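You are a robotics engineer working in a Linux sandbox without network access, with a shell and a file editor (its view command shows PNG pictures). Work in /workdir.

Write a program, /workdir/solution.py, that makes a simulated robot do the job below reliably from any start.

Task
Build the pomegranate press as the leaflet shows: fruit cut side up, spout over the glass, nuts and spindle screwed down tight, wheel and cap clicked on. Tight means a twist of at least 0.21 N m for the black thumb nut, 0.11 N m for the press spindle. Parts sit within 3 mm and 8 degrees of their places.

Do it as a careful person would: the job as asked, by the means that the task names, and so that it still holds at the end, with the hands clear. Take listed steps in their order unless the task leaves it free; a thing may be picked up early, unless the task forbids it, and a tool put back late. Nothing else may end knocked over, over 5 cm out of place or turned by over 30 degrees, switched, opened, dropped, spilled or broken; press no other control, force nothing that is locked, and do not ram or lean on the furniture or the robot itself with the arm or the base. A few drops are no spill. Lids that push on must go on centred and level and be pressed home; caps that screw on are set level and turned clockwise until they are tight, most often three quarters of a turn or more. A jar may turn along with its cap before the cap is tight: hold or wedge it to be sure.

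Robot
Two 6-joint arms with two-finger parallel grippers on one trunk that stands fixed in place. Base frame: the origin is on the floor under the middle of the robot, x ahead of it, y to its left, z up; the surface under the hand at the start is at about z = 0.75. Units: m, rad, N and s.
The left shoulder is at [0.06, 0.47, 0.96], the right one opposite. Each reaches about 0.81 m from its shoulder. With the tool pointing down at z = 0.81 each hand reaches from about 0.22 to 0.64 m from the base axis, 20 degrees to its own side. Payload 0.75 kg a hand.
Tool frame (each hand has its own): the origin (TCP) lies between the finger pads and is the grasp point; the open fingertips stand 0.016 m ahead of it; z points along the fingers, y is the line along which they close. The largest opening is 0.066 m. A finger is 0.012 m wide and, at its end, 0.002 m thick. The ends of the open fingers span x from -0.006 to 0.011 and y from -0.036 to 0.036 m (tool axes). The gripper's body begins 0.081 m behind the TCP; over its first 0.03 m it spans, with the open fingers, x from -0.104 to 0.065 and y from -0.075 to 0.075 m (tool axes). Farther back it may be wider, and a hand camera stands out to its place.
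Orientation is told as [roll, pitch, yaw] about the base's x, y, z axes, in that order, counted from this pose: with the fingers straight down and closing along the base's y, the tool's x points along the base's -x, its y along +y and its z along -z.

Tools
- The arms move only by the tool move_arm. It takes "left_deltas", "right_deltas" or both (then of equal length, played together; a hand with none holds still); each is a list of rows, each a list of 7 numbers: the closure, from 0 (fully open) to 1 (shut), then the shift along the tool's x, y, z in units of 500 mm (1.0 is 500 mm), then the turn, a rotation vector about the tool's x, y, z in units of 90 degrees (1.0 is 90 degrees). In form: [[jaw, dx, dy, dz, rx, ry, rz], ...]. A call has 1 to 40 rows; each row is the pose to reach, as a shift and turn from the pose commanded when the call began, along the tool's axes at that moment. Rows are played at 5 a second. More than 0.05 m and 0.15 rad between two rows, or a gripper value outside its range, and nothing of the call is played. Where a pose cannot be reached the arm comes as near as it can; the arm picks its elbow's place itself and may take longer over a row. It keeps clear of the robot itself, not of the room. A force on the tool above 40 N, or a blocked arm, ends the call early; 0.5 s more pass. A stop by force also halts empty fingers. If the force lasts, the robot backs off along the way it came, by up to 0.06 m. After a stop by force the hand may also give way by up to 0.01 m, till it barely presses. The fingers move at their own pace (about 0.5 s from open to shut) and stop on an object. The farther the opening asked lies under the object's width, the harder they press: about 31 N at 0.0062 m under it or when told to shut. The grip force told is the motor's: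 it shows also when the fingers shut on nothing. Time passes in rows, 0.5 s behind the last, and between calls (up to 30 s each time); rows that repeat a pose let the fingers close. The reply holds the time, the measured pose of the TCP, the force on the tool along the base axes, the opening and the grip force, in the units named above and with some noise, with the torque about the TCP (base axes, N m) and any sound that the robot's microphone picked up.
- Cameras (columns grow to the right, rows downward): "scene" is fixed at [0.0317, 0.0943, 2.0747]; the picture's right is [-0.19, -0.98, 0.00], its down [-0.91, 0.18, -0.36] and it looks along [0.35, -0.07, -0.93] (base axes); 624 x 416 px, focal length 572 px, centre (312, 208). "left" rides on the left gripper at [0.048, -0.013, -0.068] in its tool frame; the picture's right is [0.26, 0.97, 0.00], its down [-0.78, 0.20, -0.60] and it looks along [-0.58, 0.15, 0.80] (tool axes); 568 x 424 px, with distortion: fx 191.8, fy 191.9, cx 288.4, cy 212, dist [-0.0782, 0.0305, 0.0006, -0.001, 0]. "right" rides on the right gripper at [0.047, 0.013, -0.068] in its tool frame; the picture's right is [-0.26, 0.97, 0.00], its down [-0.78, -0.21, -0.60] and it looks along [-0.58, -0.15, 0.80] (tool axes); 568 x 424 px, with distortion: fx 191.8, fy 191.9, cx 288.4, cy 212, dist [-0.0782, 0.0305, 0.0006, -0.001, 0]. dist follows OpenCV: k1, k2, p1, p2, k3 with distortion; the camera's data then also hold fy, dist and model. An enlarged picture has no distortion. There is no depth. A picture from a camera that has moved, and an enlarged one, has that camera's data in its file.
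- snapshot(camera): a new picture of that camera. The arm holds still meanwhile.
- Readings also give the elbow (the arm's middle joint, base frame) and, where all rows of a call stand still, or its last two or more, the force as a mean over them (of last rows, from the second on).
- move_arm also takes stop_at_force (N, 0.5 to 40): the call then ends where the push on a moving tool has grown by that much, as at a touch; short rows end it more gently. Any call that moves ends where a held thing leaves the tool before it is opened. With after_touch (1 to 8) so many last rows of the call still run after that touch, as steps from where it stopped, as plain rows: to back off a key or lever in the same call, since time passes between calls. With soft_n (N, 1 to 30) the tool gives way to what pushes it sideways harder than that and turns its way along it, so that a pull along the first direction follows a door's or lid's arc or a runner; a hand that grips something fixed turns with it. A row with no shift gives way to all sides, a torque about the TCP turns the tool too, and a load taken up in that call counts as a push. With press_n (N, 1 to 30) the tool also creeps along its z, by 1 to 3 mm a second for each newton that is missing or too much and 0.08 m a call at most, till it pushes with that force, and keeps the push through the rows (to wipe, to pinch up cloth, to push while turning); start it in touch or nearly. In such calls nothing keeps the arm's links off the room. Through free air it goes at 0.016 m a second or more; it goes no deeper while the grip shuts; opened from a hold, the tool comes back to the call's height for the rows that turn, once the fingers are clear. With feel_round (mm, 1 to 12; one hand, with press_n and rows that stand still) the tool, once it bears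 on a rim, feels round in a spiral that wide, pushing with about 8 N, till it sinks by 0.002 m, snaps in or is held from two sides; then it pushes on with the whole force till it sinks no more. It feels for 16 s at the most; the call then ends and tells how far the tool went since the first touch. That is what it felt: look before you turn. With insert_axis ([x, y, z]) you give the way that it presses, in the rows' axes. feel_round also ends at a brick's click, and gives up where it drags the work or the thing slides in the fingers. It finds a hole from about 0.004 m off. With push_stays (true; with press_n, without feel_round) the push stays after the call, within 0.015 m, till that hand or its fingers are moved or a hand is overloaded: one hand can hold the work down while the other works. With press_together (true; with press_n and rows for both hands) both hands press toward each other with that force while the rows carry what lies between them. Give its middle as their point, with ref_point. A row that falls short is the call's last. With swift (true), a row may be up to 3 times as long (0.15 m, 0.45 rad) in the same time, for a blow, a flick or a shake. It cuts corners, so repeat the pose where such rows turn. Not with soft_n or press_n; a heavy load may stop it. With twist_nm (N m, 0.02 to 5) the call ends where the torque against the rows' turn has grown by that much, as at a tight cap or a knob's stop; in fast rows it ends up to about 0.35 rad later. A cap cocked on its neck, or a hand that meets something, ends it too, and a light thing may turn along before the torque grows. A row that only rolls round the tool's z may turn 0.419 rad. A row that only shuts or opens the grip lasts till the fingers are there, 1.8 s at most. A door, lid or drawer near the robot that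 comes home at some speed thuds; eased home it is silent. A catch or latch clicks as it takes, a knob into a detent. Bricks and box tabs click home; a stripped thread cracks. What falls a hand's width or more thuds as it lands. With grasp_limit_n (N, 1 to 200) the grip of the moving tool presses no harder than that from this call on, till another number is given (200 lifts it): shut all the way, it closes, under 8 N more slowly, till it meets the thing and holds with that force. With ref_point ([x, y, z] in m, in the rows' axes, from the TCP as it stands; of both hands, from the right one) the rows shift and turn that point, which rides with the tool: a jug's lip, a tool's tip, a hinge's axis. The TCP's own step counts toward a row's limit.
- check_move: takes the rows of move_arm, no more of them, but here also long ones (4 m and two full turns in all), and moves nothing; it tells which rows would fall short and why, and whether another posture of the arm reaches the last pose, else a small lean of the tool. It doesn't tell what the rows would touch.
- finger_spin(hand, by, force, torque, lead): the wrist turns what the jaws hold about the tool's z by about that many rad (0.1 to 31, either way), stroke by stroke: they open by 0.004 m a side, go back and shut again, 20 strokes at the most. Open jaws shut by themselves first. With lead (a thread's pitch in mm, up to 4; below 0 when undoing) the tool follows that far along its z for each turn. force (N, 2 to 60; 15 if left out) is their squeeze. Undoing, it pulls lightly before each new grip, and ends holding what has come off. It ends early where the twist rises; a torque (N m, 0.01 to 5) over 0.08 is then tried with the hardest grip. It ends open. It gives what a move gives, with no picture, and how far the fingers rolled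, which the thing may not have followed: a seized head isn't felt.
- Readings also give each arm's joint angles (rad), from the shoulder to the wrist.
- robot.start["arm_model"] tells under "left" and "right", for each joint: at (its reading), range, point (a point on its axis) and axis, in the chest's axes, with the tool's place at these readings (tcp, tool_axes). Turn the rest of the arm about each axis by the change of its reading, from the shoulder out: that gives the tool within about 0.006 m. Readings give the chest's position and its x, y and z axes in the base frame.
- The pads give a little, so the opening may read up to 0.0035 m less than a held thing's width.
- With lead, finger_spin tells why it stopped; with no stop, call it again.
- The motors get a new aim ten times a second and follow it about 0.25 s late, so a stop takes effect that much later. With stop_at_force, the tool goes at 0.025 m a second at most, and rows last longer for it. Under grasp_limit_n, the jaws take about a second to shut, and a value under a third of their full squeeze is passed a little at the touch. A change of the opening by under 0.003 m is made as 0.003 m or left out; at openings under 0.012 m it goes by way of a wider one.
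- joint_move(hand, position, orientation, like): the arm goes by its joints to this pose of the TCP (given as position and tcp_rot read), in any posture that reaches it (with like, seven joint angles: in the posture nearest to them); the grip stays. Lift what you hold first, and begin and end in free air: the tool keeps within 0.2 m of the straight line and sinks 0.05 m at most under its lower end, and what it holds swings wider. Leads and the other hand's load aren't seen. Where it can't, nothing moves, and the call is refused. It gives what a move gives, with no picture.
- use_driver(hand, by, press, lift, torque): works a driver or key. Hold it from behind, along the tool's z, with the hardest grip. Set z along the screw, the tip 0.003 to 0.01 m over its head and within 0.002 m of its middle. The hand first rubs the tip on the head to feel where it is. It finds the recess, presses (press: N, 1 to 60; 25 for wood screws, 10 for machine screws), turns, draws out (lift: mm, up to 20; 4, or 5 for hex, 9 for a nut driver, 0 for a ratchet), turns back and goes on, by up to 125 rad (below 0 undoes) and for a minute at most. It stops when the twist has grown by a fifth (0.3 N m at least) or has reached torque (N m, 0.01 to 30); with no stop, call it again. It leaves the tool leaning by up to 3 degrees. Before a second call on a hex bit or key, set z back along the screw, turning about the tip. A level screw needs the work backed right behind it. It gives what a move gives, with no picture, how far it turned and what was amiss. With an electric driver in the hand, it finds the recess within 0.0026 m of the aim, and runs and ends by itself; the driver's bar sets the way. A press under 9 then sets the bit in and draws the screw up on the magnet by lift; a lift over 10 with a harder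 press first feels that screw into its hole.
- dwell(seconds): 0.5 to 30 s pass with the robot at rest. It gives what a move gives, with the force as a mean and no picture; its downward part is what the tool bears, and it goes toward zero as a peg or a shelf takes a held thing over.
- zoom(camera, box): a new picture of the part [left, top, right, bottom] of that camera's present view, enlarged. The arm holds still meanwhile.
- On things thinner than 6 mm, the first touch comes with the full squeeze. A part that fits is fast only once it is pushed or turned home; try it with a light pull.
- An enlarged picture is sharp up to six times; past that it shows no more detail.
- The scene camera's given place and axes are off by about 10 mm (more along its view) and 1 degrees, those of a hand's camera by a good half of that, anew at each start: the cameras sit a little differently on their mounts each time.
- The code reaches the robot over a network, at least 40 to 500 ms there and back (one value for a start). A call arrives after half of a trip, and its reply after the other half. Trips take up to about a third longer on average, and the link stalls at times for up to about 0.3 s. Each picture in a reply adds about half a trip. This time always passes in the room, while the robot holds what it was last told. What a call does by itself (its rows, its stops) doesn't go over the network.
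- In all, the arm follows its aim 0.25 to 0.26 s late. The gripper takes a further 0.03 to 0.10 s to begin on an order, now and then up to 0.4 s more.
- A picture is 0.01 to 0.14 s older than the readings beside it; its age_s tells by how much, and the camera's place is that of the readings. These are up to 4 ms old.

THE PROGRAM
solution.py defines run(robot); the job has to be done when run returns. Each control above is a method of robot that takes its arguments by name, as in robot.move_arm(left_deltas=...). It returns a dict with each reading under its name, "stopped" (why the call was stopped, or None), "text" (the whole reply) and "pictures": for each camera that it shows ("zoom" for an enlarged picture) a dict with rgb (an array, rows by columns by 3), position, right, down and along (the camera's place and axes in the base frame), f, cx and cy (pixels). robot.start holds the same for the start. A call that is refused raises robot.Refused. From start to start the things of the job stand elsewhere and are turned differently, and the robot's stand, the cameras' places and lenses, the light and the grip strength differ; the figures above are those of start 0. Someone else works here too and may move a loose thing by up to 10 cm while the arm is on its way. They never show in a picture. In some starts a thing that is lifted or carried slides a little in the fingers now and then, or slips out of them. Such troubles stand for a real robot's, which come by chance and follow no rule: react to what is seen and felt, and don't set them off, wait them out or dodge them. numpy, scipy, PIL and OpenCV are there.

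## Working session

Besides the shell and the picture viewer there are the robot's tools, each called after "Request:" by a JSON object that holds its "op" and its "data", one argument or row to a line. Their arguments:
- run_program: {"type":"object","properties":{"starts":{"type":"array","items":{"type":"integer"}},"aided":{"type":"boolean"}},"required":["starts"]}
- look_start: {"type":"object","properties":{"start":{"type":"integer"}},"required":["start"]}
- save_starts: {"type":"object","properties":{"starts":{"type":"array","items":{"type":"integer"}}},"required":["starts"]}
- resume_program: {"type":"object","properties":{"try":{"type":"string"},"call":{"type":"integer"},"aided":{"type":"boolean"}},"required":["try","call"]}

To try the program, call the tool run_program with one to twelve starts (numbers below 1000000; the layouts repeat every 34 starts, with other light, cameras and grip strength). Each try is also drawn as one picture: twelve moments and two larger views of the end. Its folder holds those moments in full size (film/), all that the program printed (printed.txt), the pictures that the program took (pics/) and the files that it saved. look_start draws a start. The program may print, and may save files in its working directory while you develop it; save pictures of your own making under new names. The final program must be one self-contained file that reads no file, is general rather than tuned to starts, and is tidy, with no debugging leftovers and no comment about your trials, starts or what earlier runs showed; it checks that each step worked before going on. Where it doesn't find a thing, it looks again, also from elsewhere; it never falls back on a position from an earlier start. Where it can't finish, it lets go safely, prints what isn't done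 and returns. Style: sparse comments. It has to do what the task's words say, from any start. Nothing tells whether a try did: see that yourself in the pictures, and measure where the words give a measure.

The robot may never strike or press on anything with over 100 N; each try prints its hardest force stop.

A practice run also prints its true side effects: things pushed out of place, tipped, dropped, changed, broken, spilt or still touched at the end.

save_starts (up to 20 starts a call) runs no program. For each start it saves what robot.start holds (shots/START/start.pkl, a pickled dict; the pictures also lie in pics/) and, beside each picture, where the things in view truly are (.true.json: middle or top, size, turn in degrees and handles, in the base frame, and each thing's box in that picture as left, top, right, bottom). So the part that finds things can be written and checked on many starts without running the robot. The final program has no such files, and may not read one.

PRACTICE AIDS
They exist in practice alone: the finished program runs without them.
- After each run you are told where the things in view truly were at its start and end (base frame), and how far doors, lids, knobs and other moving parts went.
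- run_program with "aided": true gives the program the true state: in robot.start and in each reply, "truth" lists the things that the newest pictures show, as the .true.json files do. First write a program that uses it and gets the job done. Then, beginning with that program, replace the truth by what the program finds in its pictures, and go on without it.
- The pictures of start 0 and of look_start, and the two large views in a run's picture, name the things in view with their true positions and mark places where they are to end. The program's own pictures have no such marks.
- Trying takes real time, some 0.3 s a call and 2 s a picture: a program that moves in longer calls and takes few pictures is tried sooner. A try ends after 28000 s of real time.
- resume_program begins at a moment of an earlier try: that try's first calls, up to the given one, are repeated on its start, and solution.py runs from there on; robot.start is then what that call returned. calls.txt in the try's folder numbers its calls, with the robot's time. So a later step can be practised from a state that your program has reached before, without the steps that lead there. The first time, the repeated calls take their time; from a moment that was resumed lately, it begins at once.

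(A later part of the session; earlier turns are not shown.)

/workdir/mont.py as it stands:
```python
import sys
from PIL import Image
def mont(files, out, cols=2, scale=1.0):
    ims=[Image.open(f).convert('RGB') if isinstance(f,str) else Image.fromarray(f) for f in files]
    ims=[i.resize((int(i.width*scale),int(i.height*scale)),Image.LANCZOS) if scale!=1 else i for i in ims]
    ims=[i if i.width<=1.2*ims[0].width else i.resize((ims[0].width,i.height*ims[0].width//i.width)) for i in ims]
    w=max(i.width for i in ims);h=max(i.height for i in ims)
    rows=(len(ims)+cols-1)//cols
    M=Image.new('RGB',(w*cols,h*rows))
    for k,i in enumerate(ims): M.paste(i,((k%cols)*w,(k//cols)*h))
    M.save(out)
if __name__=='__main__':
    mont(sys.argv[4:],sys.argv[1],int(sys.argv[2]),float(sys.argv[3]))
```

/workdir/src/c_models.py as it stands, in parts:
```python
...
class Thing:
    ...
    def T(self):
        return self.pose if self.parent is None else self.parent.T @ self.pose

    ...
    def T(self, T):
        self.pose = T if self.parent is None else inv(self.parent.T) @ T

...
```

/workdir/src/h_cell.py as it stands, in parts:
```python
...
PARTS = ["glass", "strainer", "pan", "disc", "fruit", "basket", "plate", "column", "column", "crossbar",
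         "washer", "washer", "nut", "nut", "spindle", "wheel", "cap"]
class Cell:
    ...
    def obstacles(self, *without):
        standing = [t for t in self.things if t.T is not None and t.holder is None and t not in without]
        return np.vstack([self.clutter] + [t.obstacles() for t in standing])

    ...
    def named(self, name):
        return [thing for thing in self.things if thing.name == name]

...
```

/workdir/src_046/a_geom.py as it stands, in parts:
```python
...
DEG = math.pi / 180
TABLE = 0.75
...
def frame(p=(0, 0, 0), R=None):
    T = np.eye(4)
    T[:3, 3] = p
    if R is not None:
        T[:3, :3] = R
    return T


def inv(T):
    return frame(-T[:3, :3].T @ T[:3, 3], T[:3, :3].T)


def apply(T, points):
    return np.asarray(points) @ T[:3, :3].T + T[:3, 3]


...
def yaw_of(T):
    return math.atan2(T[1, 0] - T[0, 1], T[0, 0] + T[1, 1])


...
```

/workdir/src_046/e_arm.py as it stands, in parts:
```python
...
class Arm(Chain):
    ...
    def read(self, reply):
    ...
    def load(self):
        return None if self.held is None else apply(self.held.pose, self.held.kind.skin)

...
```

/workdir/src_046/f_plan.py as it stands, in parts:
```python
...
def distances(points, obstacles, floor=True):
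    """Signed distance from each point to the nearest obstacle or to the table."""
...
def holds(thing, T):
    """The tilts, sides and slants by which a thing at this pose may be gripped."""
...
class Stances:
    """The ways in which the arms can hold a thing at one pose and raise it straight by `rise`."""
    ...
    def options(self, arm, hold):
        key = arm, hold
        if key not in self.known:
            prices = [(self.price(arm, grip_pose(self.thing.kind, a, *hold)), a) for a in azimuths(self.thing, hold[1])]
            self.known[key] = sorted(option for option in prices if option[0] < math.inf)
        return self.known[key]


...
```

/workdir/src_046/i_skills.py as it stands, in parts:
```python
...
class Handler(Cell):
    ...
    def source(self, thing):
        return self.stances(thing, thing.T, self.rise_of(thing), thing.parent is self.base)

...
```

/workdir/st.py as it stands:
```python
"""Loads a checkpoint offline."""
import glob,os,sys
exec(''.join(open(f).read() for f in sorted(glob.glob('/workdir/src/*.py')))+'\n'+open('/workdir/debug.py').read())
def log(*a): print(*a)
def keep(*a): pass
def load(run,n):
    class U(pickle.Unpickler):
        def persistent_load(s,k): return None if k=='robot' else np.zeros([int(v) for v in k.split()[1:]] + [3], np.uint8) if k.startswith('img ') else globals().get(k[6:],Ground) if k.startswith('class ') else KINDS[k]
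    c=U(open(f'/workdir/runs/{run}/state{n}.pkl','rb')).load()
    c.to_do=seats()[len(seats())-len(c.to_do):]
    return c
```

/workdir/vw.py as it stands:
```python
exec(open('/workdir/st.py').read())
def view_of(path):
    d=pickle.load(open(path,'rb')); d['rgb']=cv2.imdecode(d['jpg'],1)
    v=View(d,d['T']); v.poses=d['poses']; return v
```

```bash
cd /workdir && cat src/j1_drag.py; cat sim.py | head -70
```

```text
# ---------------------------------------------------------------- pulling the base within reach

ROD_GRIP = np.array([3, 0, 0]) * MM


def backed_off(G):
    """A pose of the tool on a rod, drawn back along the fingers till they are clear of it."""
    return G @ frame((0, 0, -min(0.038 / max(norm(G[:2, 2]), 0.01), (0.22 - G[2, 3]) / -G[2, 2])))


def between(A, B, share):
    return nudged(A, offset(A, B) * share)


class Mover(Handler):
    """Clears the way and slides the base to where a hand can stand upright over its screws."""

    def headroom(self, T):
        """How much reach is to spare for turning the spindle and both nuts with an upright hand."""
        spare = []
        for x, height in ((0, 0.252), (-ROD_X * MM, 0.225), (ROD_X * MM, 0.225)):
            wrist = apply(T, (x, 0, height + TOOL_LENGTH))
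            spare.append(max(0.599 - norm(wrist - arm.shoulder) for arm in self.arms))
        return min(spare)

    def sweep(self, goal):
        rows = np.array([self.base.obstacles(between(self.base.T, goal, s))[0] for s in np.linspace(0, 1, 12)])
        rows[:, 6:8] = 0, 2
        return rows

    def in_the_way(self, goal, margin=0.012):
        """The things that the base would come close to; it may leave from beside one."""
        rows, found = self.sweep(goal), []
        for thing in self.things:
            if thing is not self.base and thing.parent is None and thing.T is not None:
                skin = apply(thing.T, thing.kind.skin)
                if distances(skin, rows, floor=False).min() < margin:
                    gaps = np.array([distances(skin, row[None], floor=False).min() for row in rows])
                    least = max(gaps[0], 0) - 1 * MM + 0.15 * norm(rows[:, :2] - rows[0, :2])
                    found += [thing] if (gaps < np.minimum(least, margin))[1:].any() else []
        return found

    def stages(self, T):
        """The obstacles of the base at this pose, and then those that each step adds."""
        return [self.base.obstacles(T)] + [Thing(seat.name, T @ seat.pose()).obstacles() for seat in seats()]

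    def shut_in(self, T):
        """The parts from which the press, built at this pose, would keep the hands when their turn comes."""
        def effort(thing, press):
            source, best = Stances(thing, thing.T, self.rise_of(thing), np.vstack([self.clutter, self.rack.obstacles(), *press])), 10
            for hold, arm in itertools.product(holds(thing, thing.T), self.arms):
                if best > 2:
                    best = min([best] + [price for price, _ in source.options(arm, hold)])
            return best

        stages, moved = self.stages(T), self.in_the_way(T)
        parts = [t for t in self.things if t.name in PARTS and t.T is not None and t.parent is None and t not in moved]
        return [t for t in parts if effort(t, stages[:PARTS.index(t.name) + 2]) > effort(t, []) + 1.5]

    def choose_stand(self):
        """Where the press is to be built, and the parts that it would shut in there."""
        options, now, tried = [], yaw_of(self.base.T), []
        for x, y in itertools.product(np.arange(0.33, 0.52, 0.008), np.arange(-0.2, 0.28, 0.008)):
            T = frame((x, y, TABLE), rz(now - math.remainder(now, math.pi / 2)))
            spare = self.headroom(T)
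            if spare > 2 * MM and self.ground(apply(T, self.base.kind.skins[0]))[0].min() > 3 * MM:
                moved = self.in_the_way(T)
                if self.rack not in moved:
                    options.append((len(moved) + 25 * abs(y) + 8 * x + 3 * math.exp(-spare / 0.004), T))
        for price, T in sorted(options, key=lambda option: option[0]):
            if all(norm(offset(T, other)) > 0.025 and price < total for total, other, _ in tried):
                parts = self.shut_in(T)
                tried.append((price + 2 * len(parts), T, parts))
        if not tried:
            raise Trouble("there is no room for the base within reach")
        return min(tried, key=lambda option: option[0])[1:]

    def put_aside(self, thing, stand):
        """Takes a thing clear of the base's way to the stand; tells whether a place for it was found."""
        source, options = self.source(thing), []
        obstacles = np.vstack([self.obstacles(thing), *self.stages(stand)[:PARTS.index(thing.name) + 1]])
        for spot in self.spots(thing, thing.T[:3, 3], self.sweep(stand)):
            ways = carries(self.arms, source, Stances(thing, spot, 0.02, obstacles))
            options += [(way.price + 6 * norm(spot[:2, 3] - thing.T[:2, 3]), way, spot) for way in ways[:1]]
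        if options:
            _, way, spot = min(options, key=lambda option: option[0])
            self.move_over(way, thing, spot)
        return bool(options)

    def rod_grips(self, arm, x, goal):
        """Poses of the tool on a rod, in the base's frame, with the jaws closing along the pull."""
        poses, others, options = [between(self.base.T, goal, s) for s in (0, 0.33, 0.67, 1)], self.obstacles(self.base), []
        pull = unit(apply(goal, (x, 0, 0)) - apply(self.base.T, (x, 0, 0))) @ poses[1][:3, :3]
        for height, ahead, tilt, azimuth in itertools.product((0.1, 0.125, 0.15, 0.165), (0, 7 * MM), TILTS, np.arange(24) * math.tau / 24):
            G, price, q = hand_pose((x, 0, height), azimuth, tilt, ROD_GRIP + ahead * UP), 0, None
            askew = 1 - (G[:3, 1] @ pull) ** 2
            stations = [(T, G) for T in poses] + [(T, backed_off(G)) for T in (poses[0], goal)]
            for T, pose in stations if askew < 0.6 else ():
                q = arm.readings(T @ pose, q)
                gap = 0 if q is None else clearance(arm, q, np.vstack([others, self.base.obstacles(T)]), 0.036)
                if gap < 6 * MM:
                    break
                price = max(price, strain(q) + 4 * math.exp(-gap / 0.008))
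                if T is goal and pose is not G:
                    options.append((price + 25 * height + 150 * ahead + 0.3 * abs(tilt) + 8 * askew, G))
        return sorted(options, key=lambda option: option[0])[:70]

    def plan_drag(self, stand):
        """A pose on the way to the stand, as far as may be, and the grips by which the base gets there."""
        def apart(A, B):
            a, b = (apply(G, HAND_BALLS[:, :3]) for G in (A, B))
            return (norm(a[:, None] - b) - HAND_BALLS[:, 3:] - HAND_BALLS[:, 3]).min() > 0.012

        for share in (1, 0.6, 0.3):
            goal = between(self.base.T, stand, share)
            grips = [[self.rod_grips(arm, arm.sign * x * MM, goal) for arm in self.arms] for x in (-ROD_X, ROD_X)]
            pairs = [(p + r, A, B) for both in grips for (p, A), (r, B) in itertools.product(*both) if apart(A, B)]
            if pairs:
                return goal, dict(zip(self.arms, min(pairs, key=lambda pair: pair[0])[1:]))
        raise Trouble("the hands cannot reach the rods of the base")

    def drag(self, stand):
        goal, grips = self.plan_drag(stand)
        log("drag", [(round(G[2, 3], 2), round(tilt_of(G @ frame(R=DOWN)) / DEG), round(abs(G[1, 1]), 2)) for G in grips.values()])  #DBG
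        for arm, G in grips.items():
            self.travel(arm, self.above(arm, self.base.T @ backed_off(G), 0), alone=arm is self.arms[0])
            self.sight_press(arm, 5, 2)
            arm.set_jaw(0.036)
            arm.line(self.base.T @ backed_off(G))
            arm.line(self.base.T @ G)
            arm.settle(self.base.T @ G, within=1 * MM, slack=2 * MM, tries=3)
        for arm in self.arms:
            arm.set_jaw(0, 200)
        if all(3 * MM < arm.opening < 11 * MM for arm in self.arms):
            self.haul(goal)
        for arm in self.arms:
            arm.set_jaw(0.036)
            arm.relax()
        for arm, G in grips.items():
            arm.line(arm.T @ inv(G) @ backed_off(G))
            arm.set_jaw(FULL_OPENING)
        self.park(self.arms[1])
        self.sight_press(self.arms[0], 8, 5)

    def haul(self, goal):
        """Moves both hands with the base in short pulls, leading each by what it trails, and reckons its pose from theirs."""
        start, aims, leads = self.base.T, [arm.T for arm in self.arms], np.zeros((2, 3))
        holds, way = [inv(start) @ T for T in aims], offset(start, goal)
        pulls = int(max(norm(way[:3]) / 0.025, norm(way[3:]) / 0.1)) + 1
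        for share in np.r_[1:pulls + 1, pulls] / pulls:
            wanted = [between(start, goal, share) @ hold for hold in holds]
            origins, aims = aims, [shifted(T, lead) for T, lead in zip(wanted, leads)]
            paths = [[arm.readings(between(A, B, s), arm.q) for s in np.r_[1:7, 6] / 6] for arm, A, B in zip(self.arms, origins, aims)]
            if any(q is None for path in paths for q in path):
                return
            orders = [arm.rows(path) for arm, path in zip(self.arms, paths)]
            reply = self.robot.move_arm(left_deltas=orders[0][0], right_deltas=orders[1][0])
            for arm, (_, aim), T, lead in zip(self.arms, orders, wanted, leads):
                arm.took(reply, aim)
                lead[:2] = np.clip(lead[:2] + 0.8 * (T - arm.T)[:2, 3], -0.02, 0.02)
            a, c, b, d = (apply(T, ROD_GRIP) for T in holds + [arm.T for arm in self.arms])
            turn = math.atan2((d - b)[1], (d - b)[0]) - math.atan2((c - a)[1], (c - a)[0])
            self.base.T = level(frame((b + d) / 2, rz(turn)) @ frame(-(a + c) / 2))
            log(f"  hauled {mmdeg(offset(between(start, goal, share), self.base.T))} leads {leads[:, :2].ravel() * 1e3} apart {norm((d - b)[:2]) * 1e3:.1f}")  #DBG
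            if reply["stopped"]:
                return

    def bring_base_nearer(self):
        """Clears one thing away or, once the way is free, slides the base; tells whether it has done that."""
        stand, shut_in = self.choose_stand()
        blocking = self.in_the_way(stand)
        log(f"stand {stand[:2, 3] * 1e3} way {[t.name for t in blocking]} shut {[t.name for t in shut_in]}")  #DBG
        if any(self.put_aside(thing, stand) for thing in blocking + shut_in):
            return False
        if blocking:
            raise Trouble(f"there is no place to put the {blocking[0].name} aside")
        self.drag(stand)
        return True
"""Planning only: ideal arms, no pictures. sim.py [starts]"""
exec(open('/workdir/st.py').read())
LOG=[]
def log(*a): LOG.append(' '.join(map(str,a)))
def checkpoint(c): pass
def over(n):
    for d in sorted(glob.glob(f'/workdir/runs/0[3-9]*_start{n}'))[::-1]:
        f=sorted(glob.glob(d+'/k/0[0-3]*_over.pkl')); st=sorted(int(x.split('state')[1][:-4]) for x in glob.glob(d+'/state*.pkl'))
        if f and st and st[0]<150:
            o=pickle.load(open(f[0],'rb')); o['rgb']=cv2.imdecode(o['jpg'],1)
            return View(o,o['T']),load(d.split('/')[-1],st[0]).base.T
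    d=sorted(glob.glob(f'/workdir/runs/01[12]_start{n}'))[-1]
    o=pickle.load(open(d+'/over.pkl','rb'));c=pickle.load(open(d+'/cal.pkl','rb'))
    return View(o,c['scene']),c['base']
class R:
    truth=None
    start=pickle.load(open('/workdir/shots/0/start.pkl','rb'))
def _play(s,path,free=True,lead=True,**o):
    s.q=path[-1]; s.rowsum=getattr(s,'rowsum',0)+len(path)
def _jaw(s,opening,force=None):
    s.jaw=1-opening/FULL_OPENING; s.opening=max(opening,s.want)
def _settle(s,T,*a,**k):
    q=s.readings(T,s.q)
    if q is None: log('settle out of reach')
    else: s.q=q
    return 0
Arm.play,Arm.set_jaw,Arm.settle,Arm.want=_play,_jaw,_settle,0.007
Arm.look=lambda *a,**k: None
class Sim(Builder):
    def setup(s,n):
        v,B=over(n); s.top=TopView(v); s.base.T=B
        for a in s.arms: a.q=s.rest(a)
        s.rack=Thing('rack',level(find_rack(s.top).T)); s.things+=[s.rack]+[Thing(k) for k in PARTS]
        for name,S in RACK_SEATS.items():
            for t,at in zip(s.named(name),S): t.mount(s.rack,frame(np.array(at)*MM))
        Builder.take_stock(s); s.ground.maps[...,1]=1
        sp=s.named('spindle')[0]
        if sp.T is None:
            tr=[t for t in json.load(open(f'/workdir/shots/{n}/pics/000_scene.true.json'))['things'] if 'spindle' in t['name']][0]
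            sp.T=lying((*tr['centre'][:2],TABLE+.013),0.5,8*DEG,sp.kind)
    def look_over(s): return s.top
    def take_stock(s):
        for a in s.arms: s.park(a)
    def find_close(s,arm,thing): arm.want=thing.kind.width; return 0
    def sight_held(s,arm): pass
    def sight_press(s,arm,*a,**k): arm.want=arm.want if arm.held else .007
    def inspect(s,arm,thing,w):
        arm.line(arm.tool(s.lookout(arm,arm.T,0.025,thing))); thing.pose=level(frame(w[:3,3],thing.pose[:3,:3]),w[2,3]); return 0
    def press(s,arm,*a,**o): arm.clicked=True
    def twist(s,arm,thing,*a): return True,0
    def wind_back(s,*a): pass
    def follow_up(s,*a): pass
    def build(s):
        while s.to_do:
            s.to_do[0].steps+=1; s.step(); assert not s.to_do or s.to_do[0].steps<12
    def sink(s,arm,goal,depth,speed,**o):
        Builder.sink(s,arm,goal,depth,speed,**o); arm.settle(goal); return 0
    def haul(s,end):
        holds=[inv(s.base.T)@a.T for a in s.arms]; s.base.T=end
        for a,h in zip(s.arms,holds): a.settle(end@h)
exec(open('/workdir/sim_extra.py').read())
def trial(n):
    LOG.clear(); t0=time.time(); c=Sim(R); c.setup(n); err=''
    try: c.build()
    except Exception as e:
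        err=traceback.format_exc().splitlines(); err=' '.join(l.split(', in ')[-1] for l in err if ', in ' in l)[-70:]+' '+err[-1]
        pickle.dump(0,open('/dev/null','wb')); c.robot=None
    picks=[l.split() for l in LOG if l.startswith('pick')]
    out=f"{n} {time.time()-t0:.0f}s {[l[6:18] for l in LOG if l.startswith('stand')][-1:]} {[l.replace('np.float64','') for l in LOG if l.startswith('drag')]} "+' '.join(f"{p[1][:4]}{p[2][0].upper()}{p[6]}" for p in picks)+' V'+' '.join(l.split()[1][1:4] for l in LOG if 'vantage' in l)+'\n      '+err
    return out.rstrip(),c
```

```bash
cd /workdir && python mont.py /tmp/m.png 2 1.0 $(ls runs/046_start49/k/*_over.jpg | tail -1) $(ls runs/046_start24/k/*_over.jpg | tail -1); python -c "
import cv2; i=cv2.imread('/tmp/m.png'); print(i.shape); cv2.imwrite('/tmp/m.png',cv2.resize(i,(1800,int(1800*i.shape[0]/i.shape[1])),interpolation=cv2.INTER_AREA))"; grep -E "^(stand|site|drag|haul|shut)" runs/046_start49/log.txt | head
```

```text
(1248, 3234, 3)
stand [378. 192.] way ['disc', 'cap'] shut []
stand [378. 192.] way ['cap'] shut []
stand [378. 192.] way [] shut []
drag [(np.float64(0.1), 32, np.float64(1.0)), (np.float64(0.16), 60, np.float64(0.87))]
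```

View /tmp/m.png

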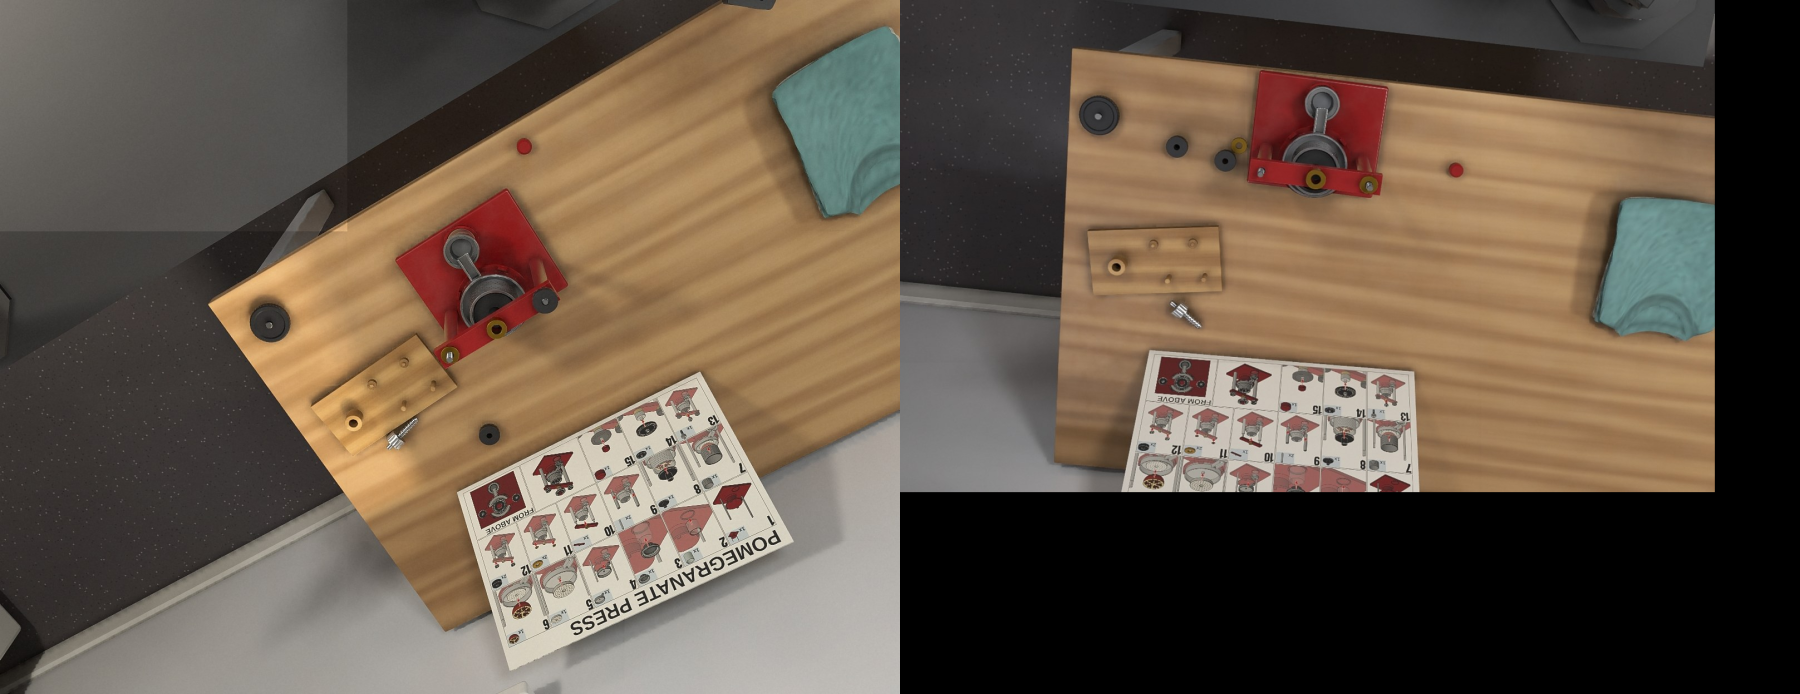

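```bash
cd /workdir && export OMP_NUM_THREADS=1 OPENBLAS_NUM_THREADS=1 && grep -E "hauled|^  base " runs/046_start49/log.txt | head -14 | cut -c1-150; cat > t.py <<'E'
exec(open('vw.py').read())
for run,n,name in (('046_start49',1011,'nut'),('046_start24',938,'washer')):
    first=min(int(f.split('state')[1][:-4]) for f in glob.glob(f'runs/{run}/state*.pkl'))
    print(load(run,first).base.T[:2,3]*1e3)
    for k in sorted(int(f.split('state')[1][:-4]) for f in glob.glob(f'runs/{run}/state*.pkl'))[1::4]:
        c=load(run,k); print(k,c.base.T[:2,3]*1e3,round(yaw_of(c.base.T)/DEG),[t.T[:2,3]*1e3 for t in c.named(name) if t.T is not None])
    c=load(run,n); t=[t for t in c.named(name) if t.parent is None][0]
    src=c.source(t)
    for label,obs in (('all',c.obstacles(t)),('noclutter',c.obstacles(t)[len(c.clutter):]),('clutter',c.clutter),('fixed',c.obstacles(*[x for x in c.things if x.parent is None and x.name in PARTS]))):
        s=Stances(t,t.T,0.012,obs)
        print(run,label,sorted((round(p,1),a.side[0],round(h[0]/DEG),round(az/DEG)) for h in holds(t,t.T) for a in c.arms for p,az in s.options(a,h))[:4])
E
python t.py | sed 's/np.float64//g'
```

```text
  base 0.63 [ 0.2 -0.1 -0.3 -0.  -0.   0. ]
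  base 0.63 [ 0.1 -0.1 -0.3 -0.  -0.   0. ]
  base 0.63 [ 0.1 -0.1 -0.2 -0.  -0.  -0. ]
  hauled [ 3.7 -1.4  0.3  0.1  0.1  0.7] leads [-2.5  1.3 -3.9  1.5] apart 146.0
  hauled [ 1.8 -3.   0.3  0.1  0.1  1.5] leads [-2.6  3.7 -7.1  4.1] apart 146.1
  hauled [ 2.  -1.8  0.2  0.1  0.1  2.4] leads [ -1.8   5.  -11.4   6. ] apart 146.7
  hauled [ 0.3 -2.3  0.2  0.1  0.1  2.4] leads [  0.4   6.7 -14.2   8.3] apart 146.7
  base 0.66 [-0.  -0.3  0.3 -0.   0.  -0. ]
  base 0.62 [0.8 0.6 0.3 0.  0.  0.2]
  base 0.66 [ 0.8  0.9  0.3 -0.   0.   0.2]
  base 0.63 [ 0.2 -0.   0.3 -0.   0.   0.1]
  base 0.62 [ 0.2 -0.1  0.2 -0.   0.   0.1]
  base 0.64 [ 0.   0.   0.6 -0.   0.   0.1]
  base 0.64 [-0.1  0.4  0.4 -0.   0.   0.1]
[535.2 200.1]
98 [535.2 200.1] -90 [array([647.3,  71.8]), array([303.2,  63.5])]
278 [445.3 191.6] -88 [array([647.3,  71.8]), array([303.2,  63.5])]
510 [446.2 192.2] -88 [array([647.3,  71.8]), array([303.1,  63.5])]
673 [446.4 191.9] -88 [array([647.3,  71.8]), array([303.2,  63.5])]
845 [446.1 192.3] -88 [array([647.4,  71.8]), array([303.2,  63.5])]
1025 [446.2 192.8] -88 [array([647.3,  71.8]), array([443.4, 265.6])]
1073 [446.2 192.8] -88 [array([647.3,  71.8]), array([443.4, 265.6])]
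046_start49 all []
046_start49 noclutter []
046_start49 clutter [((1.6), 'l', -41, 135), ((1.7), 'l', -41, 165), ((2.0), 'l', 41, 315), ((2.0), 'l', 41, 330)]
046_start49 fixed []
[541.7 105.2]
93 [541.7 105.2] -93 [array([535.9, -77.4]), array([ 544.4, -136.8])]
253 [376.7  89.2] -91 [array([535.9, -77.4]), array([ 544.4, -136.8])]
429 [377.3  89.8] -91 [array([535.9, -77.4]), array([ 544.4, -136.8])]
719 [378.1  90.6] -91 [array([535.9, -77.4]), array([ 544.4, -136.8])]
867 [377.5  90.6] -91 [array([535.9, -77.4]), array([333.2, -56. ])]
961 [377.4  89.5] -91 [array([378.4, -22.8]), array([378.3, 161.3])]
997 [377.4  89.5] -91 [array([378.4, -22.8]), array([378.3, 161.3])]Traceback (most recent call last):
  File "/workdir/t.py", line 8, in <module>
    src=c.source(t)
  File "<string>", line 2014, in source
  File "<string>", line 2011, in stances
  File "<string>", line 1205, in __init__
  File "<string>", line 421, in obstacles
  File "<string>", line 61, in apply
TypeError: 'NoneType' object is not subscriptable
```

```bash
cd /workdir && export OMP_NUM_THREADS=1 OPENBLAS_NUM_THREADS=1 && cat > t.py <<'E'
exec(open('vw.py').read())
for run,n,name in (('046_start24',961,'washer'),):
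    c=load(run,n); t=[t for t in c.named(name) if t.parent is None][0]
    print(apply(inv(c.base.T),t.T[:3,3])*1e3,[apply(inv(c.base.T),x.T[:3,3])*1e3 for x in c.named('nut')])
    for label,obs in (('all',c.obstacles(t)),('noclutter',c.obstacles(t)[len(c.clutter):]),('clutter',c.clutter),('fixed',c.obstacles(*[x for x in c.things if x.parent is None and x.name in PARTS]))):
        s=Stances(t,t.T,0.012,obs)
        print(run,label,sorted((round(p,1),a.side[0],round(h[0]/DEG),round(az/DEG)) for h in holds(t,t.T) for a in c.arms for p,az in s.options(a,h))[:4])
    # map of reachability for a washer
    obs=c.obstacles(*[x for x in c.things if x.parent is None and x.name in PARTS])
    for x in np.arange(0.26,0.66,0.025):
        row=''
        for y in np.arange(-0.16,0.36,0.02):
            T=frame((x,y,TABLE)); 
            if distances(apply(T,t.kind.skin),obs,False).min()<0:
                T=frame((x,y,TABLE+0.0161))
                if distances(apply(T,t.kind.skin),obs,False).min()<0: row+='#'; continue
            s=Stances(t,T,0.012,obs); best=99
            for h in holds(t,T):
                for a in c.arms:
                    if best>4: best=min([best]+[p for p,_ in s.options(a,h)])
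            row+='X' if best>20 else str(min(int(best),9))
        print(f'{x:.2f}',row)
E
time python t.py | sed 's/np.float64//g'; grep -n -B12 -A3 "washer has left" runs/046_start24/log.txt | cut -c1-200 | tail -22
```

```text
[112.3   3.1  -0.9] [array([202.8,  15.7,  -1.1]), array([129.4,  27.1,  -0.9])]
046_start24 all []
046_start24 noclutter []
046_start24 clutter [((0.1), 'r', -12, 165), ((0.1), 'r', -12, 180), ((0.1), 'r', -12, 195), ((0.1), 'r', -12, 210)]
046_start24 fixed [((1.8), 'r', -41, 270), ((2.0), 'r', -32, 270), ((2.6), 'r', -41, 285), ((3.1), 'r', -41, 255)]
0.26 00000000##########00000000
0.29 00001002##########10000000
0.31 00000001##########10000000
0.34 00000113##########32000000
0.36 00000032##########32200000
0.39 00000012##########32000000
0.41 00000222##########22000000
0.44 00000011##########11000000
0.46 00000000333212120010000000
0.49 00000001322122000000000000
0.51 10112112110010000000000000
0.54 1#111122300000000000000000
0.56 1#112124110010000000000000
0.59 11##22#3111100000000000000
0.61 11222321X11111000000100000
0.64 12XXXXXXXX2111000010000010
1205-    right [535.2 -81.4 808.6] w 35.7 F [-8.5 -7.3 -0.3] 
1206-    right [532.3 -83.3 791.9] w 35.7 F [1.8 1.8 2.7] 
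1207-settle 0 [ 0.3  0.5  0.   0.2 -0.2  0. ]
1208-    right [531.2 -84.3 781.4] w 35.7 F [-6.8 -4.8  2.5] 
1209-    right [533.5 -81.4 783.7] w 35.7 F [-8.  -5.7  0.4] 
1210-    right [531.5 -82.8 783.2] w 35.7 F [12.4  8.6 -3.2] 
1211-    right [532.9 -82.3 784. ] w 35.7 F [-9.1 -7.2  2.1] 
1212-settle 3 [-0.4 -0.6 -0.4 -0.2  0.2 -0.1]
1213-    right [533.1 -82.5 784. ] w 21.2 F [-8.7 -6.8  1.6] 
1214-    right [533.  -82.8 797.5] w 21.2 F [ 1.2  1.3 -4.8] 
1215-  vantage 0.84 [ -0. -22.  15.]
1216-    right [374.6  -9.8 980.9] w 0.0 F [1.8 2.5 1.7] heard: thud | stopped in row 11 (right hand): the held thing left the tool; the commanded pose is now the measured one
1217:TROUBLE the washer has left the fingers
1218-=== checkpoint 938 cpu 141 next washer
1219-TRACE ba -1,1 | cr -1,0 | di -1,1 | gl -0,1 | ha -2,0 | pa -0,1 y0 | pl -1,1 | st -0,1
1220-    right [374.6  -9.8 980.9] w 9.9 F [1.7 2.1 2.6] 
real	0m22.435s
user	0m22.395s
sys	0m0.038s
```

```bash
cd /workdir && cat src/g_survey.py
```

```text
# ---------------------------------------------------------------- finding the things from above

AREA = np.array([(x, y, z) for x in (0.22, 0.85) for y in (-0.5, 0.64) for z in (TABLE, TABLE + 0.06)])


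def overview(robot, camera, points=AREA, detail=0.9 * MM):
    """One large picture of the scene camera, pieced together from enlarged ones."""
    lens = camera.lens
    size, centre = np.array(lens["rgb"].shape[1::-1]), np.array([lens["cx"], lens["cy"]])
    local = apply(inv(camera.camera(None)[0]), points)
    pixels = np.clip(local[:, :2] / local[:, 2:] * lens["f"] + centre, 0, size)
    tile = size // np.clip(round(local[:, 2].mean() / lens["f"] / detail), 2, 6)
    low = np.minimum(pixels.min(0).astype(int), size - tile)
    high = np.maximum(pixels.max(0).astype(int), low + tile)
    scale = size[0] / tile[0]
    whole = np.zeros((*((high - low) * scale).astype(int)[::-1], 3), np.uint8)
    steps = [np.linspace(a, b - t, math.ceil((b - a) / t)).astype(int) for a, b, t in zip(low, high, tile)]
    for corner in itertools.product(*steps):
        part = robot.zoom(camera="scene", box=[int(v) for v in (*corner, *(corner + tile))])["pictures"]["zoom"]
        gain = scale * lens["f"] / part["f"]
        shift = (centre - low) * scale - 0.5 - gain * (np.array([part["cx"], part["cy"]]) - 0.5)
        cv2.warpAffine(np.ascontiguousarray(part["rgb"][..., :3]), np.c_[np.eye(2) * gain, shift], whole.shape[1::-1],
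                       whole, borderMode=cv2.BORDER_TRANSPARENT)
    cx, cy = (centre - low) * scale
    return View({"rgb": whole, "f": lens["f"] * scale, "cx": cx, "cy": cy}, camera.camera(None)[0])


class TopView:
    """A picture laid flat on the table, a millimetre to the pixel; rows run along x, columns along y."""

    def __init__(self, view):
        self.view, self.origin = view, AREA.min(0) - (0.03, 0.03, 0)
        self.size = ((np.ptp(AREA, axis=0)[1::-1] + 0.09) / MM).astype(int)
        lens = np.array([[view.f, 0, view.centre[0]], [0, view.f, view.centre[1]], [0, 0, 1]])
        self.H = np.linalg.inv(lens @ inv(view.T)[:3] @ np.c_[[0, MM, 0, 0], [MM, 0, 0, 0], [*self.origin, 1]])
        self.rgb = self.flatten(view.smooth)
        shown = cv2.warpPerspective(np.ones(view.size[::-1], np.uint8), self.H, self.size) > 0
        r, g, b = np.moveaxis(np.log(self.rgb + 4), 2, 0)
        middle = shown & (g > np.percentile(g[shown], 80) - 0.8)
        middle[:100] = middle[450:] = False
        warmth, blush = (v - np.median(v[middle]) for v in (r - b, r - g))
        wood = shown & (abs(warmth) < 0.22) & (abs(blush) < 0.12) & (g > np.median(g[middle]) - 0.8)
        light = cv2.blur(g * wood, (121, 121)) / np.maximum(cv2.blur(wood * np.float32(1), (121, 121)), 1e-3)
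        grey = warmth < -0.35
        self.colours = {"wood": wood, "grey": grey, "red": 2 * blush - warmth > 0.4, "any": shown,
                        "black": grey & (g < light - 0.15), "white": grey & (g > light + 0.2),
                        "steel": grey & (g > light - 0.7), "clear": (abs(warmth + 0.28) < 0.14) & (abs(blush + 0.14) < 0.08),
                        "brass": (warmth > 0.1) & (blush < 0.1), "seeds": cv2.dilate(np.uint8(blush > 0.25), np.ones((7, 7))) > 0}
        self.edges, self.glare = oriented_edges(self.rgb), self.rgb[..., 0] > 235
        contours = cv2.findContours(cv2.morphologyEx(np.uint8(wood), cv2.MORPH_OPEN, np.ones((9, 9))),
                                    cv2.RETR_EXTERNAL, cv2.CHAIN_APPROX_SIMPLE)[0]
        table = cv2.fillConvexPoly(np.zeros(wood.shape, np.uint8), cv2.convexHull(max(contours, key=cv2.contourArea)), 1)
        self.inland = cv2.distanceTransform(np.pad(table, 1), cv2.DIST_L2, 5)[1:-1, 1:-1] * MM
        self.leaflet = self.pale_sheet()
        self.field = (self.inland > 0) & (cv2.dilate(np.uint8(self.leaflet), np.ones((9, 41))) == 0)
        self.field[int((0.76 - self.origin[0]) / MM):] = False

    def pale_sheet(self):
        """The cells of the leaflet, the one large pale thing at the back of the table."""
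        pale = np.uint8(self.colours["grey"] & ~self.colours["black"] & (self.inland > 0))
        pale = cv2.morphologyEx(cv2.morphologyEx(pale, cv2.MORPH_CLOSE, np.ones((5, 5))), cv2.MORPH_OPEN, np.ones((5, 15)))
        pale[:int((0.6 - self.origin[0]) / MM)] = 0
        contours = cv2.findContours(pale, cv2.RETR_EXTERNAL, cv2.CHAIN_APPROX_SIMPLE)[0]
        sheet = np.zeros_like(pale)
        for contour in contours:
            if cv2.contourArea(contour) > 2e4 and cv2.boundingRect(contour)[2] > 300:
                cv2.fillPoly(sheet, [contour], 1)
        sheet = cv2.morphologyEx(cv2.morphologyEx(sheet, cv2.MORPH_CLOSE, np.ones((3, 91))), cv2.MORPH_OPEN, np.ones((3, 101)))
        return cv2.dilate(sheet, np.ones((7, 15))) > 0

    def flatten(self, image):
        return cv2.warpPerspective(image, self.H, self.size, borderMode=cv2.BORDER_REPLICATE)

    def point(self, cell, height=0.0):
        """The point at this height over the table that is seen at a cell."""
        ground = self.origin + np.r_[cell, 0] * MM
        return ground + (self.view.eye - ground) * height / (self.view.eye[2] - TABLE)

    def cells(self, points):
        eye = self.view.eye
        ground = eye + (points - eye) * (eye[2] - TABLE) / (eye[2] - points[..., 2:])
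        return (ground - self.origin)[..., :2] / MM

    def at_height(self, image, height):
        """Moves what an image shows at this height (mm) to the cells that lie right under it."""
        a, b = (self.cells(self.origin + np.array([k, k, height]) * MM)[::-1] for k in (0, 1))
        return cv2.warpAffine(image, np.c_[np.diag(b - a), a], self.size, flags=cv2.INTER_LINEAR | cv2.WARP_INVERSE_MAP)

    def gain(self, height):
        return 1 / (1 - height * MM / (self.view.eye[2] - TABLE))

    def circles(self, radius, height):
        """For each cell, how well a level circle of this radius and height (mm) stands over it."""
        total = 0
        for k in range(48):
            dx, dy = heading(k * math.tau / 48)[:2] * radius * self.gain(height)
            total = total + np.roll(self.edges[(k + 1) // 2 % 12], (-round(dy), -round(dx)), (0, 1))
        return self.at_height(total / 48, height)

    def share(self, colour, inner, outer, height):
        """For each cell, the share of a level ring over it that has this colour."""
        n = int(outer * self.gain(height)) + 1
        radius = np.hypot(*np.mgrid[-n:n + 1, -n:n + 1]) / self.gain(height)
        kernel = np.float32((radius >= inner) & (radius <= outer))
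        return self.at_height(cv2.filter2D(np.float32(self.colours[colour]), -1, kernel / kernel.sum()), height)

    def likeness(self, name):
        rims, colour, *ring = LOOKS[name]
        return np.mean([self.circles(*rim) for rim in rims], 0) * np.minimum(0.15 + 1.2 * self.share(colour, *ring), 1)

    def peaks(self, image, count):
        image = image * self.field
        found = np.argwhere((image == maximum_filter(image, 15)) & (image > 0.3 * image.max()))
        return [(image[tuple(cell)], self.point(cell)) for cell in found[np.argsort(-image[tuple(found.T)])[:count]]]

    def cover(self, things, margin=3):
        """The cells at which these things are seen."""
        mask = np.zeros(self.size[::-1], np.uint8)
        for thing in things:
            for skin in thing.kind.skins:
                cv2.fillConvexPoly(mask, cv2.convexHull(np.int32(self.cells(apply(thing.T, skin))[:, ::-1])), 1)
        return cv2.dilate(mask, np.ones((2 * margin + 1,) * 2)) > 0

    def patches(self, mask, gaps=3, specks=5):
        """Middle cell, long and short side, direction and area of each patch of a mask, the largest first."""
        mask = cv2.morphologyEx(mask.astype(np.uint8), cv2.MORPH_CLOSE, np.ones((gaps, gaps)))
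        mask = cv2.morphologyEx(mask, cv2.MORPH_OPEN, np.ones((specks, specks)))
        found = []
        for contour in cv2.findContours(mask, cv2.RETR_EXTERNAL, cv2.CHAIN_APPROX_SIMPLE)[0]:
            corners = cv2.boxPoints(cv2.minAreaRect(contour))[:, ::-1]
            short, long = sorted((corners[1] - corners[0], corners[2] - corners[1]), key=norm)
            found.append((corners.mean(0), norm(long) * MM, norm(short) * MM, math.atan2(long[1], long[0]),
                          cv2.contourArea(contour) * MM ** 2))
        return sorted(found, key=lambda patch: -patch[4])

    def fit(self, shape, T, others=(), shift=2.0, turn=0.0):
        doubt = spread([shift, shift, 1.5], [0.1, 0.1, turn + 0.01])
        return refine([(self.view, [(t.kind.shape, t.T) for t in others])], shape, T, doubt, T, (3, 2, 1.5, 1, 1))


class Ground:
    """Tells how far points lie inside the table's edge, and how far from anything but bare table."""

    def __init__(self, top):
        bare = cv2.morphologyEx(np.uint8(top.colours["wood"] | top.glare), cv2.MORPH_CLOSE, np.ones((5, 5))) | (top.inland < 4 * MM)
        self.origin = top.origin
        self.maps = np.dstack([top.inland, cv2.distanceTransform(bare, cv2.DIST_L2, 5) * MM])[::2, ::2].copy()

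    def __call__(self, points):
        cells = np.clip((points - self.origin)[:, :2] / (2 * MM), 0, np.array(self.maps.shape[:2]) - 1).astype(int)
        return self.maps[cells[:, 0], cells[:, 1]].T


# Rims (radius, height) of each round thing; then its colour and the ring (radii, height) that has this colour.
LOOKS = {
    "pan": ([(46, 19.5), (43.2, 19.5)], "steel", 8, 36, 4),
    "basket": ([(34, 49.5), (30.6, 49.5)], "steel", 31, 33.5, 50),
    "disc": ([(29, 8.5)], "white", 7, 27, 9),
    "fruit": ([(28.2, 27)], "seeds", 8, 22, 26),
    "wheel": ([(29.3, 13), (29.3, 5), (4.5, 19)], "black", 8, 26, 13),
    "plate": ([(29, 5), (29, 0), (9, 29.5)], "black", 0, 26, 6),
    "strainer": ([(24.6, 21.5), (16.4, 16)], "steel", 0, 24, 18),
    "nut": ([(16, 15.5), (4.5, 15.5)], "black", 6, 14, 16),
    "cap": ([(10.5, 11.9), (10.4, 0)], "red", 0, 8, 12),
    "glass": ([(19.8, 41.5), (20, 0), (17, 7.3)], "clear", 0, 15, 20),
    "washer": ([(12, 3.5), (4.6, 3.5)], "brass", 6, 11, 4),
    "column": ([(9.5, 139.5), (4.6, 139.5)], "steel", 5, 9, 140),
    "bush": ([(13, 25.5), (6.6, 25.5)], "red", 15, 30, 14),
}


def find_base(top):
    fits = []
    for cell, long, short, direction, _ in top.patches(top.colours["red"]):
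        if 0.12 < short and long < 0.4:
            for yaw in direction + np.arange(4) * math.pi / 2:
                prior = frame(top.point(cell, 0.02) - 0.02 * UP, rz(yaw)) @ frame((0, 0.025, 0))
                doubt = np.c_[spread([12, 12, 0], [0, 0, 5])[:, [0, 1, 5]],
                              np.r_[unit(prior[:3, 3] - top.view.eye) * 0.02, 0, 0, 0], spread(0, 0.7)[:, 3:5]]
                fits.append(locate([(top.view, ())], BASE, prior, doubt))
    best = max(fits, key=lambda fit: fit.merit, default=None)
    return best if best and best.score > 0.3 else None


def find_rack(top):
    """Finds the rack by the washers, the tops of the columns and the holder on it."""
    marks = [(top.circles(12, 21.5), RACK_SEATS["washer"]), (top.circles(13, 33.5) + top.circles(6.8, 34), [HOLDER]),
             ((top.circles(9.5, 149.5) + top.circles(4.5, 149.5)) / 2, RACK_SEATS["column"])]
    marks = [(cv2.dilate(image, np.ones((2, 2)), anchor=(0, 0))[::2, ::2], seats) for image, seats in marks]
    options = []
    for yaw in np.arange(0, 360, 1.5) * DEG:
        total = sum(np.roll(image, -np.round(rz(yaw)[:2] @ seat / 2).astype(int), (0, 1)) for image, seats in marks for seat in seats)
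        options.append((total.max(), frame(top.point(2 * np.array(np.unravel_index(total.argmax(), total.shape))), rz(yaw))))
    fits = [top.fit(LOADED_RACK, T, turn=1.5) for _, T in sorted(options, key=lambda option: -option[0])[:6]]
    return max(fits, key=lambda fit: fit.score)


def turned_to(top, point, colour, marks):
    """The upright pose at a point that lays the most of these marks (mm) on a colour."""
    poses = [frame(point, rz(yaw)) for yaw in np.arange(0, 360, 2) * DEG]
    cells = [np.clip(top.cells(apply(T, np.array(marks) * MM)), 0, top.size[::-1] - 1).astype(int) for T in poses]
    hits = np.array([top.colours[colour][tuple(c.T)].mean() for c in cells])
    hits = sum(np.roll(hits, k) for k in range(-2, 3)) / 5
    return poses[hits.argmax()], hits.max()


def find_standing(top, name, others, count=6):
    """Upright poses at which a thing of this name may stand, with a rating of each."""
    kind, found = KINDS[name], []
    shown = top.at_height(np.float32(~top.cover([t for t in others if t.name != "rack"], 0)), kind.top / MM / 2)
    for likeness, point in top.peaks(top.likeness("bush" if name == "crossbar" else name) * shown, count):
        T, backing = frame(point), 1.0
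        if name == "crossbar":
            T, backing = turned_to(top, point, "red", [(s * x, y, 14) for s in (-1, 1) for x in (25, 40, 55, 84) for y in (-10, 10)])
        elif name == "pan":
            T, _ = turned_to(top, point, "grey", [(x, -y, 10) for y in range(52, 80, 4) for x in (-6, 0, 6)])
        fit = top.fit(kind.shape, T, others, turn=2.0 if kind.symmetry else 0.0)
        found.append((backing * math.sqrt(max(likeness, 0) * fit.score), level(fit.T)))
    return found


def find_lying(top, name, others):
    """The best match of a long metal thing that lies where none of the others is."""
    kind, image = KINDS[name], top.view.steeliness(0.7)
    broad = cv2.erode(np.uint8(top.colours["grey"] & top.field & ~top.cover(others)), np.ones((33, 33)))
    field = np.uint8(top.field & (cv2.dilate(broad, np.ones((65, 65))) == 0))
    image[cv2.warpPerspective(field, top.H, top.view.size, flags=cv2.WARP_INVERSE_MAP) == 0] = -0.5
    for thing in others:
        for skin in thing.kind.skins if thing.name != "rack" else ():
            cv2.fillConvexPoly(image, cv2.convexHull(np.int32(top.view.pixels(apply(thing.T, skin)))), -0.5)
    flat = top.flatten(np.maximum(image, 0))
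    spots = cv2.blur(flat, (15, 15)) - 2 * cv2.blur(flat, (75, 75))
    fits = []
    for _, point in top.peaks(top.at_height(spots, 15), 4):
        for yaw in np.arange(4) * math.pi / 2:
            centre = [*point[:2], TABLE + kind.width / 2 + 2 * MM, yaw, 5 * DEG]
            fits.append(match_metal([(top.view, image)], kind, centre, [9 * MM, 9 * MM, 2 * MM, 0.6, 5 * DEG], 6))
    return max(fits, key=lambda fit: fit.score, default=Fit(frame()))


def survey(top, wanted, known):
    """Finds things like the wanted ones, the plainest first, apart from each other and from the known ones."""
    found, names = [], [thing.name for thing in wanted]
    options = [(rating, name, T) for name in sorted(set(names) & {*LOOKS, "crossbar"}) for rating, T in find_standing(top, name, known)]

    for thing in wanted:
        if thing.T is not None and not lies(thing.T):
            fit = top.fit(thing.kind.shape, thing.T, known, turn=2.0 if thing.kind.symmetry else 0.0)
            options += [(0.31, thing.name, level(fit.T))] if fit.score > 0.45 else []

    def familiar(name, T):
        return any(t.name == name and t.T is not None and norm(offset(t.T, T)[:2]) < 7 * MM for t in wanted)

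    for rating, name, T in sorted(options, key=lambda option: -option[0] - 0.1 * familiar(*option[1:])):
        thing = Thing(name, T)
        others = np.vstack([t.obstacles() for t in known + found])
        free = distances(apply(T, thing.kind.skin * (0.7, 0.7, 0) + (0, 0, 0.008)), others).min() > 0
        if rating > (0.18 if name == "glass" else 0.3) and free and sum(t.name == name for t in found) < names.count(name):
            if not familiar(name, T):  #DBG
                log(f"found {name} {rating:.2f} {T[:2, 3] * 1e3}")  #DBG
            found.append(thing)
    for name in ("spindle", "column"):
        if sum(t.name == name for t in found) < names.count(name):
            fit = find_lying(top, name, known + found)
            if not familiar(name, fit.T):  #DBG
                log(f"found lying {name} {fit.score:.2f} {fit.T[:3, 3] * 1e3} tilt {tilt_of(fit.T) / DEG:.0f}")  #DBG
            found += [Thing(name, fit.T)] if fit.score > 0.33 else []
    return found


def find_clutter(top, things):
    """Obstacles for the leaflet, which leans back, and for whatever else is on the table."""
    rows = []
    if top.leaflet.any():
        x, y = top.origin[:2, None] + np.array(np.nonzero(top.leaflet)) * MM
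        foot = y[x < x.min() + 0.04]
        rows += [[x.min() + 0.155 + 0.2 * h, (foot.min() + foot.max()) / 2, 0.15, np.ptp(foot) / 2, 0, 0, 0, TABLE + h + 0.1, 1, 0]
                 for h in (0, 0.1, 0.2)]
    plain = top.colours["wood"] | top.glare | top.cover(things, 6)
    plain |= cv2.dilate(np.uint8(top.leaflet), np.ones((21, 61))) > 0
    strange = np.uint8(top.colours["any"] & (top.inland > 6 * MM) & ~plain)
    strange = cv2.morphologyEx(cv2.morphologyEx(strange, cv2.MORPH_CLOSE, np.ones((7, 7))), cv2.MORPH_OPEN, np.ones((11, 11)))
    for row in range(0, int((0.8 - top.origin[0]) / MM), 50):
        for y, x, width, length, _ in cv2.connectedComponentsWithStats(strange[row:row + 50])[2][1:]:
            middle = top.point((row + x + length / 2, y + width / 2))
            rows.append([*middle[:2], length * MM / 2, width * MM / 2, 0, 0, 0, TABLE + min(0.05, width * MM + 0.01), 1, 0])
    return np.array(rows).reshape(-1, 10)
```

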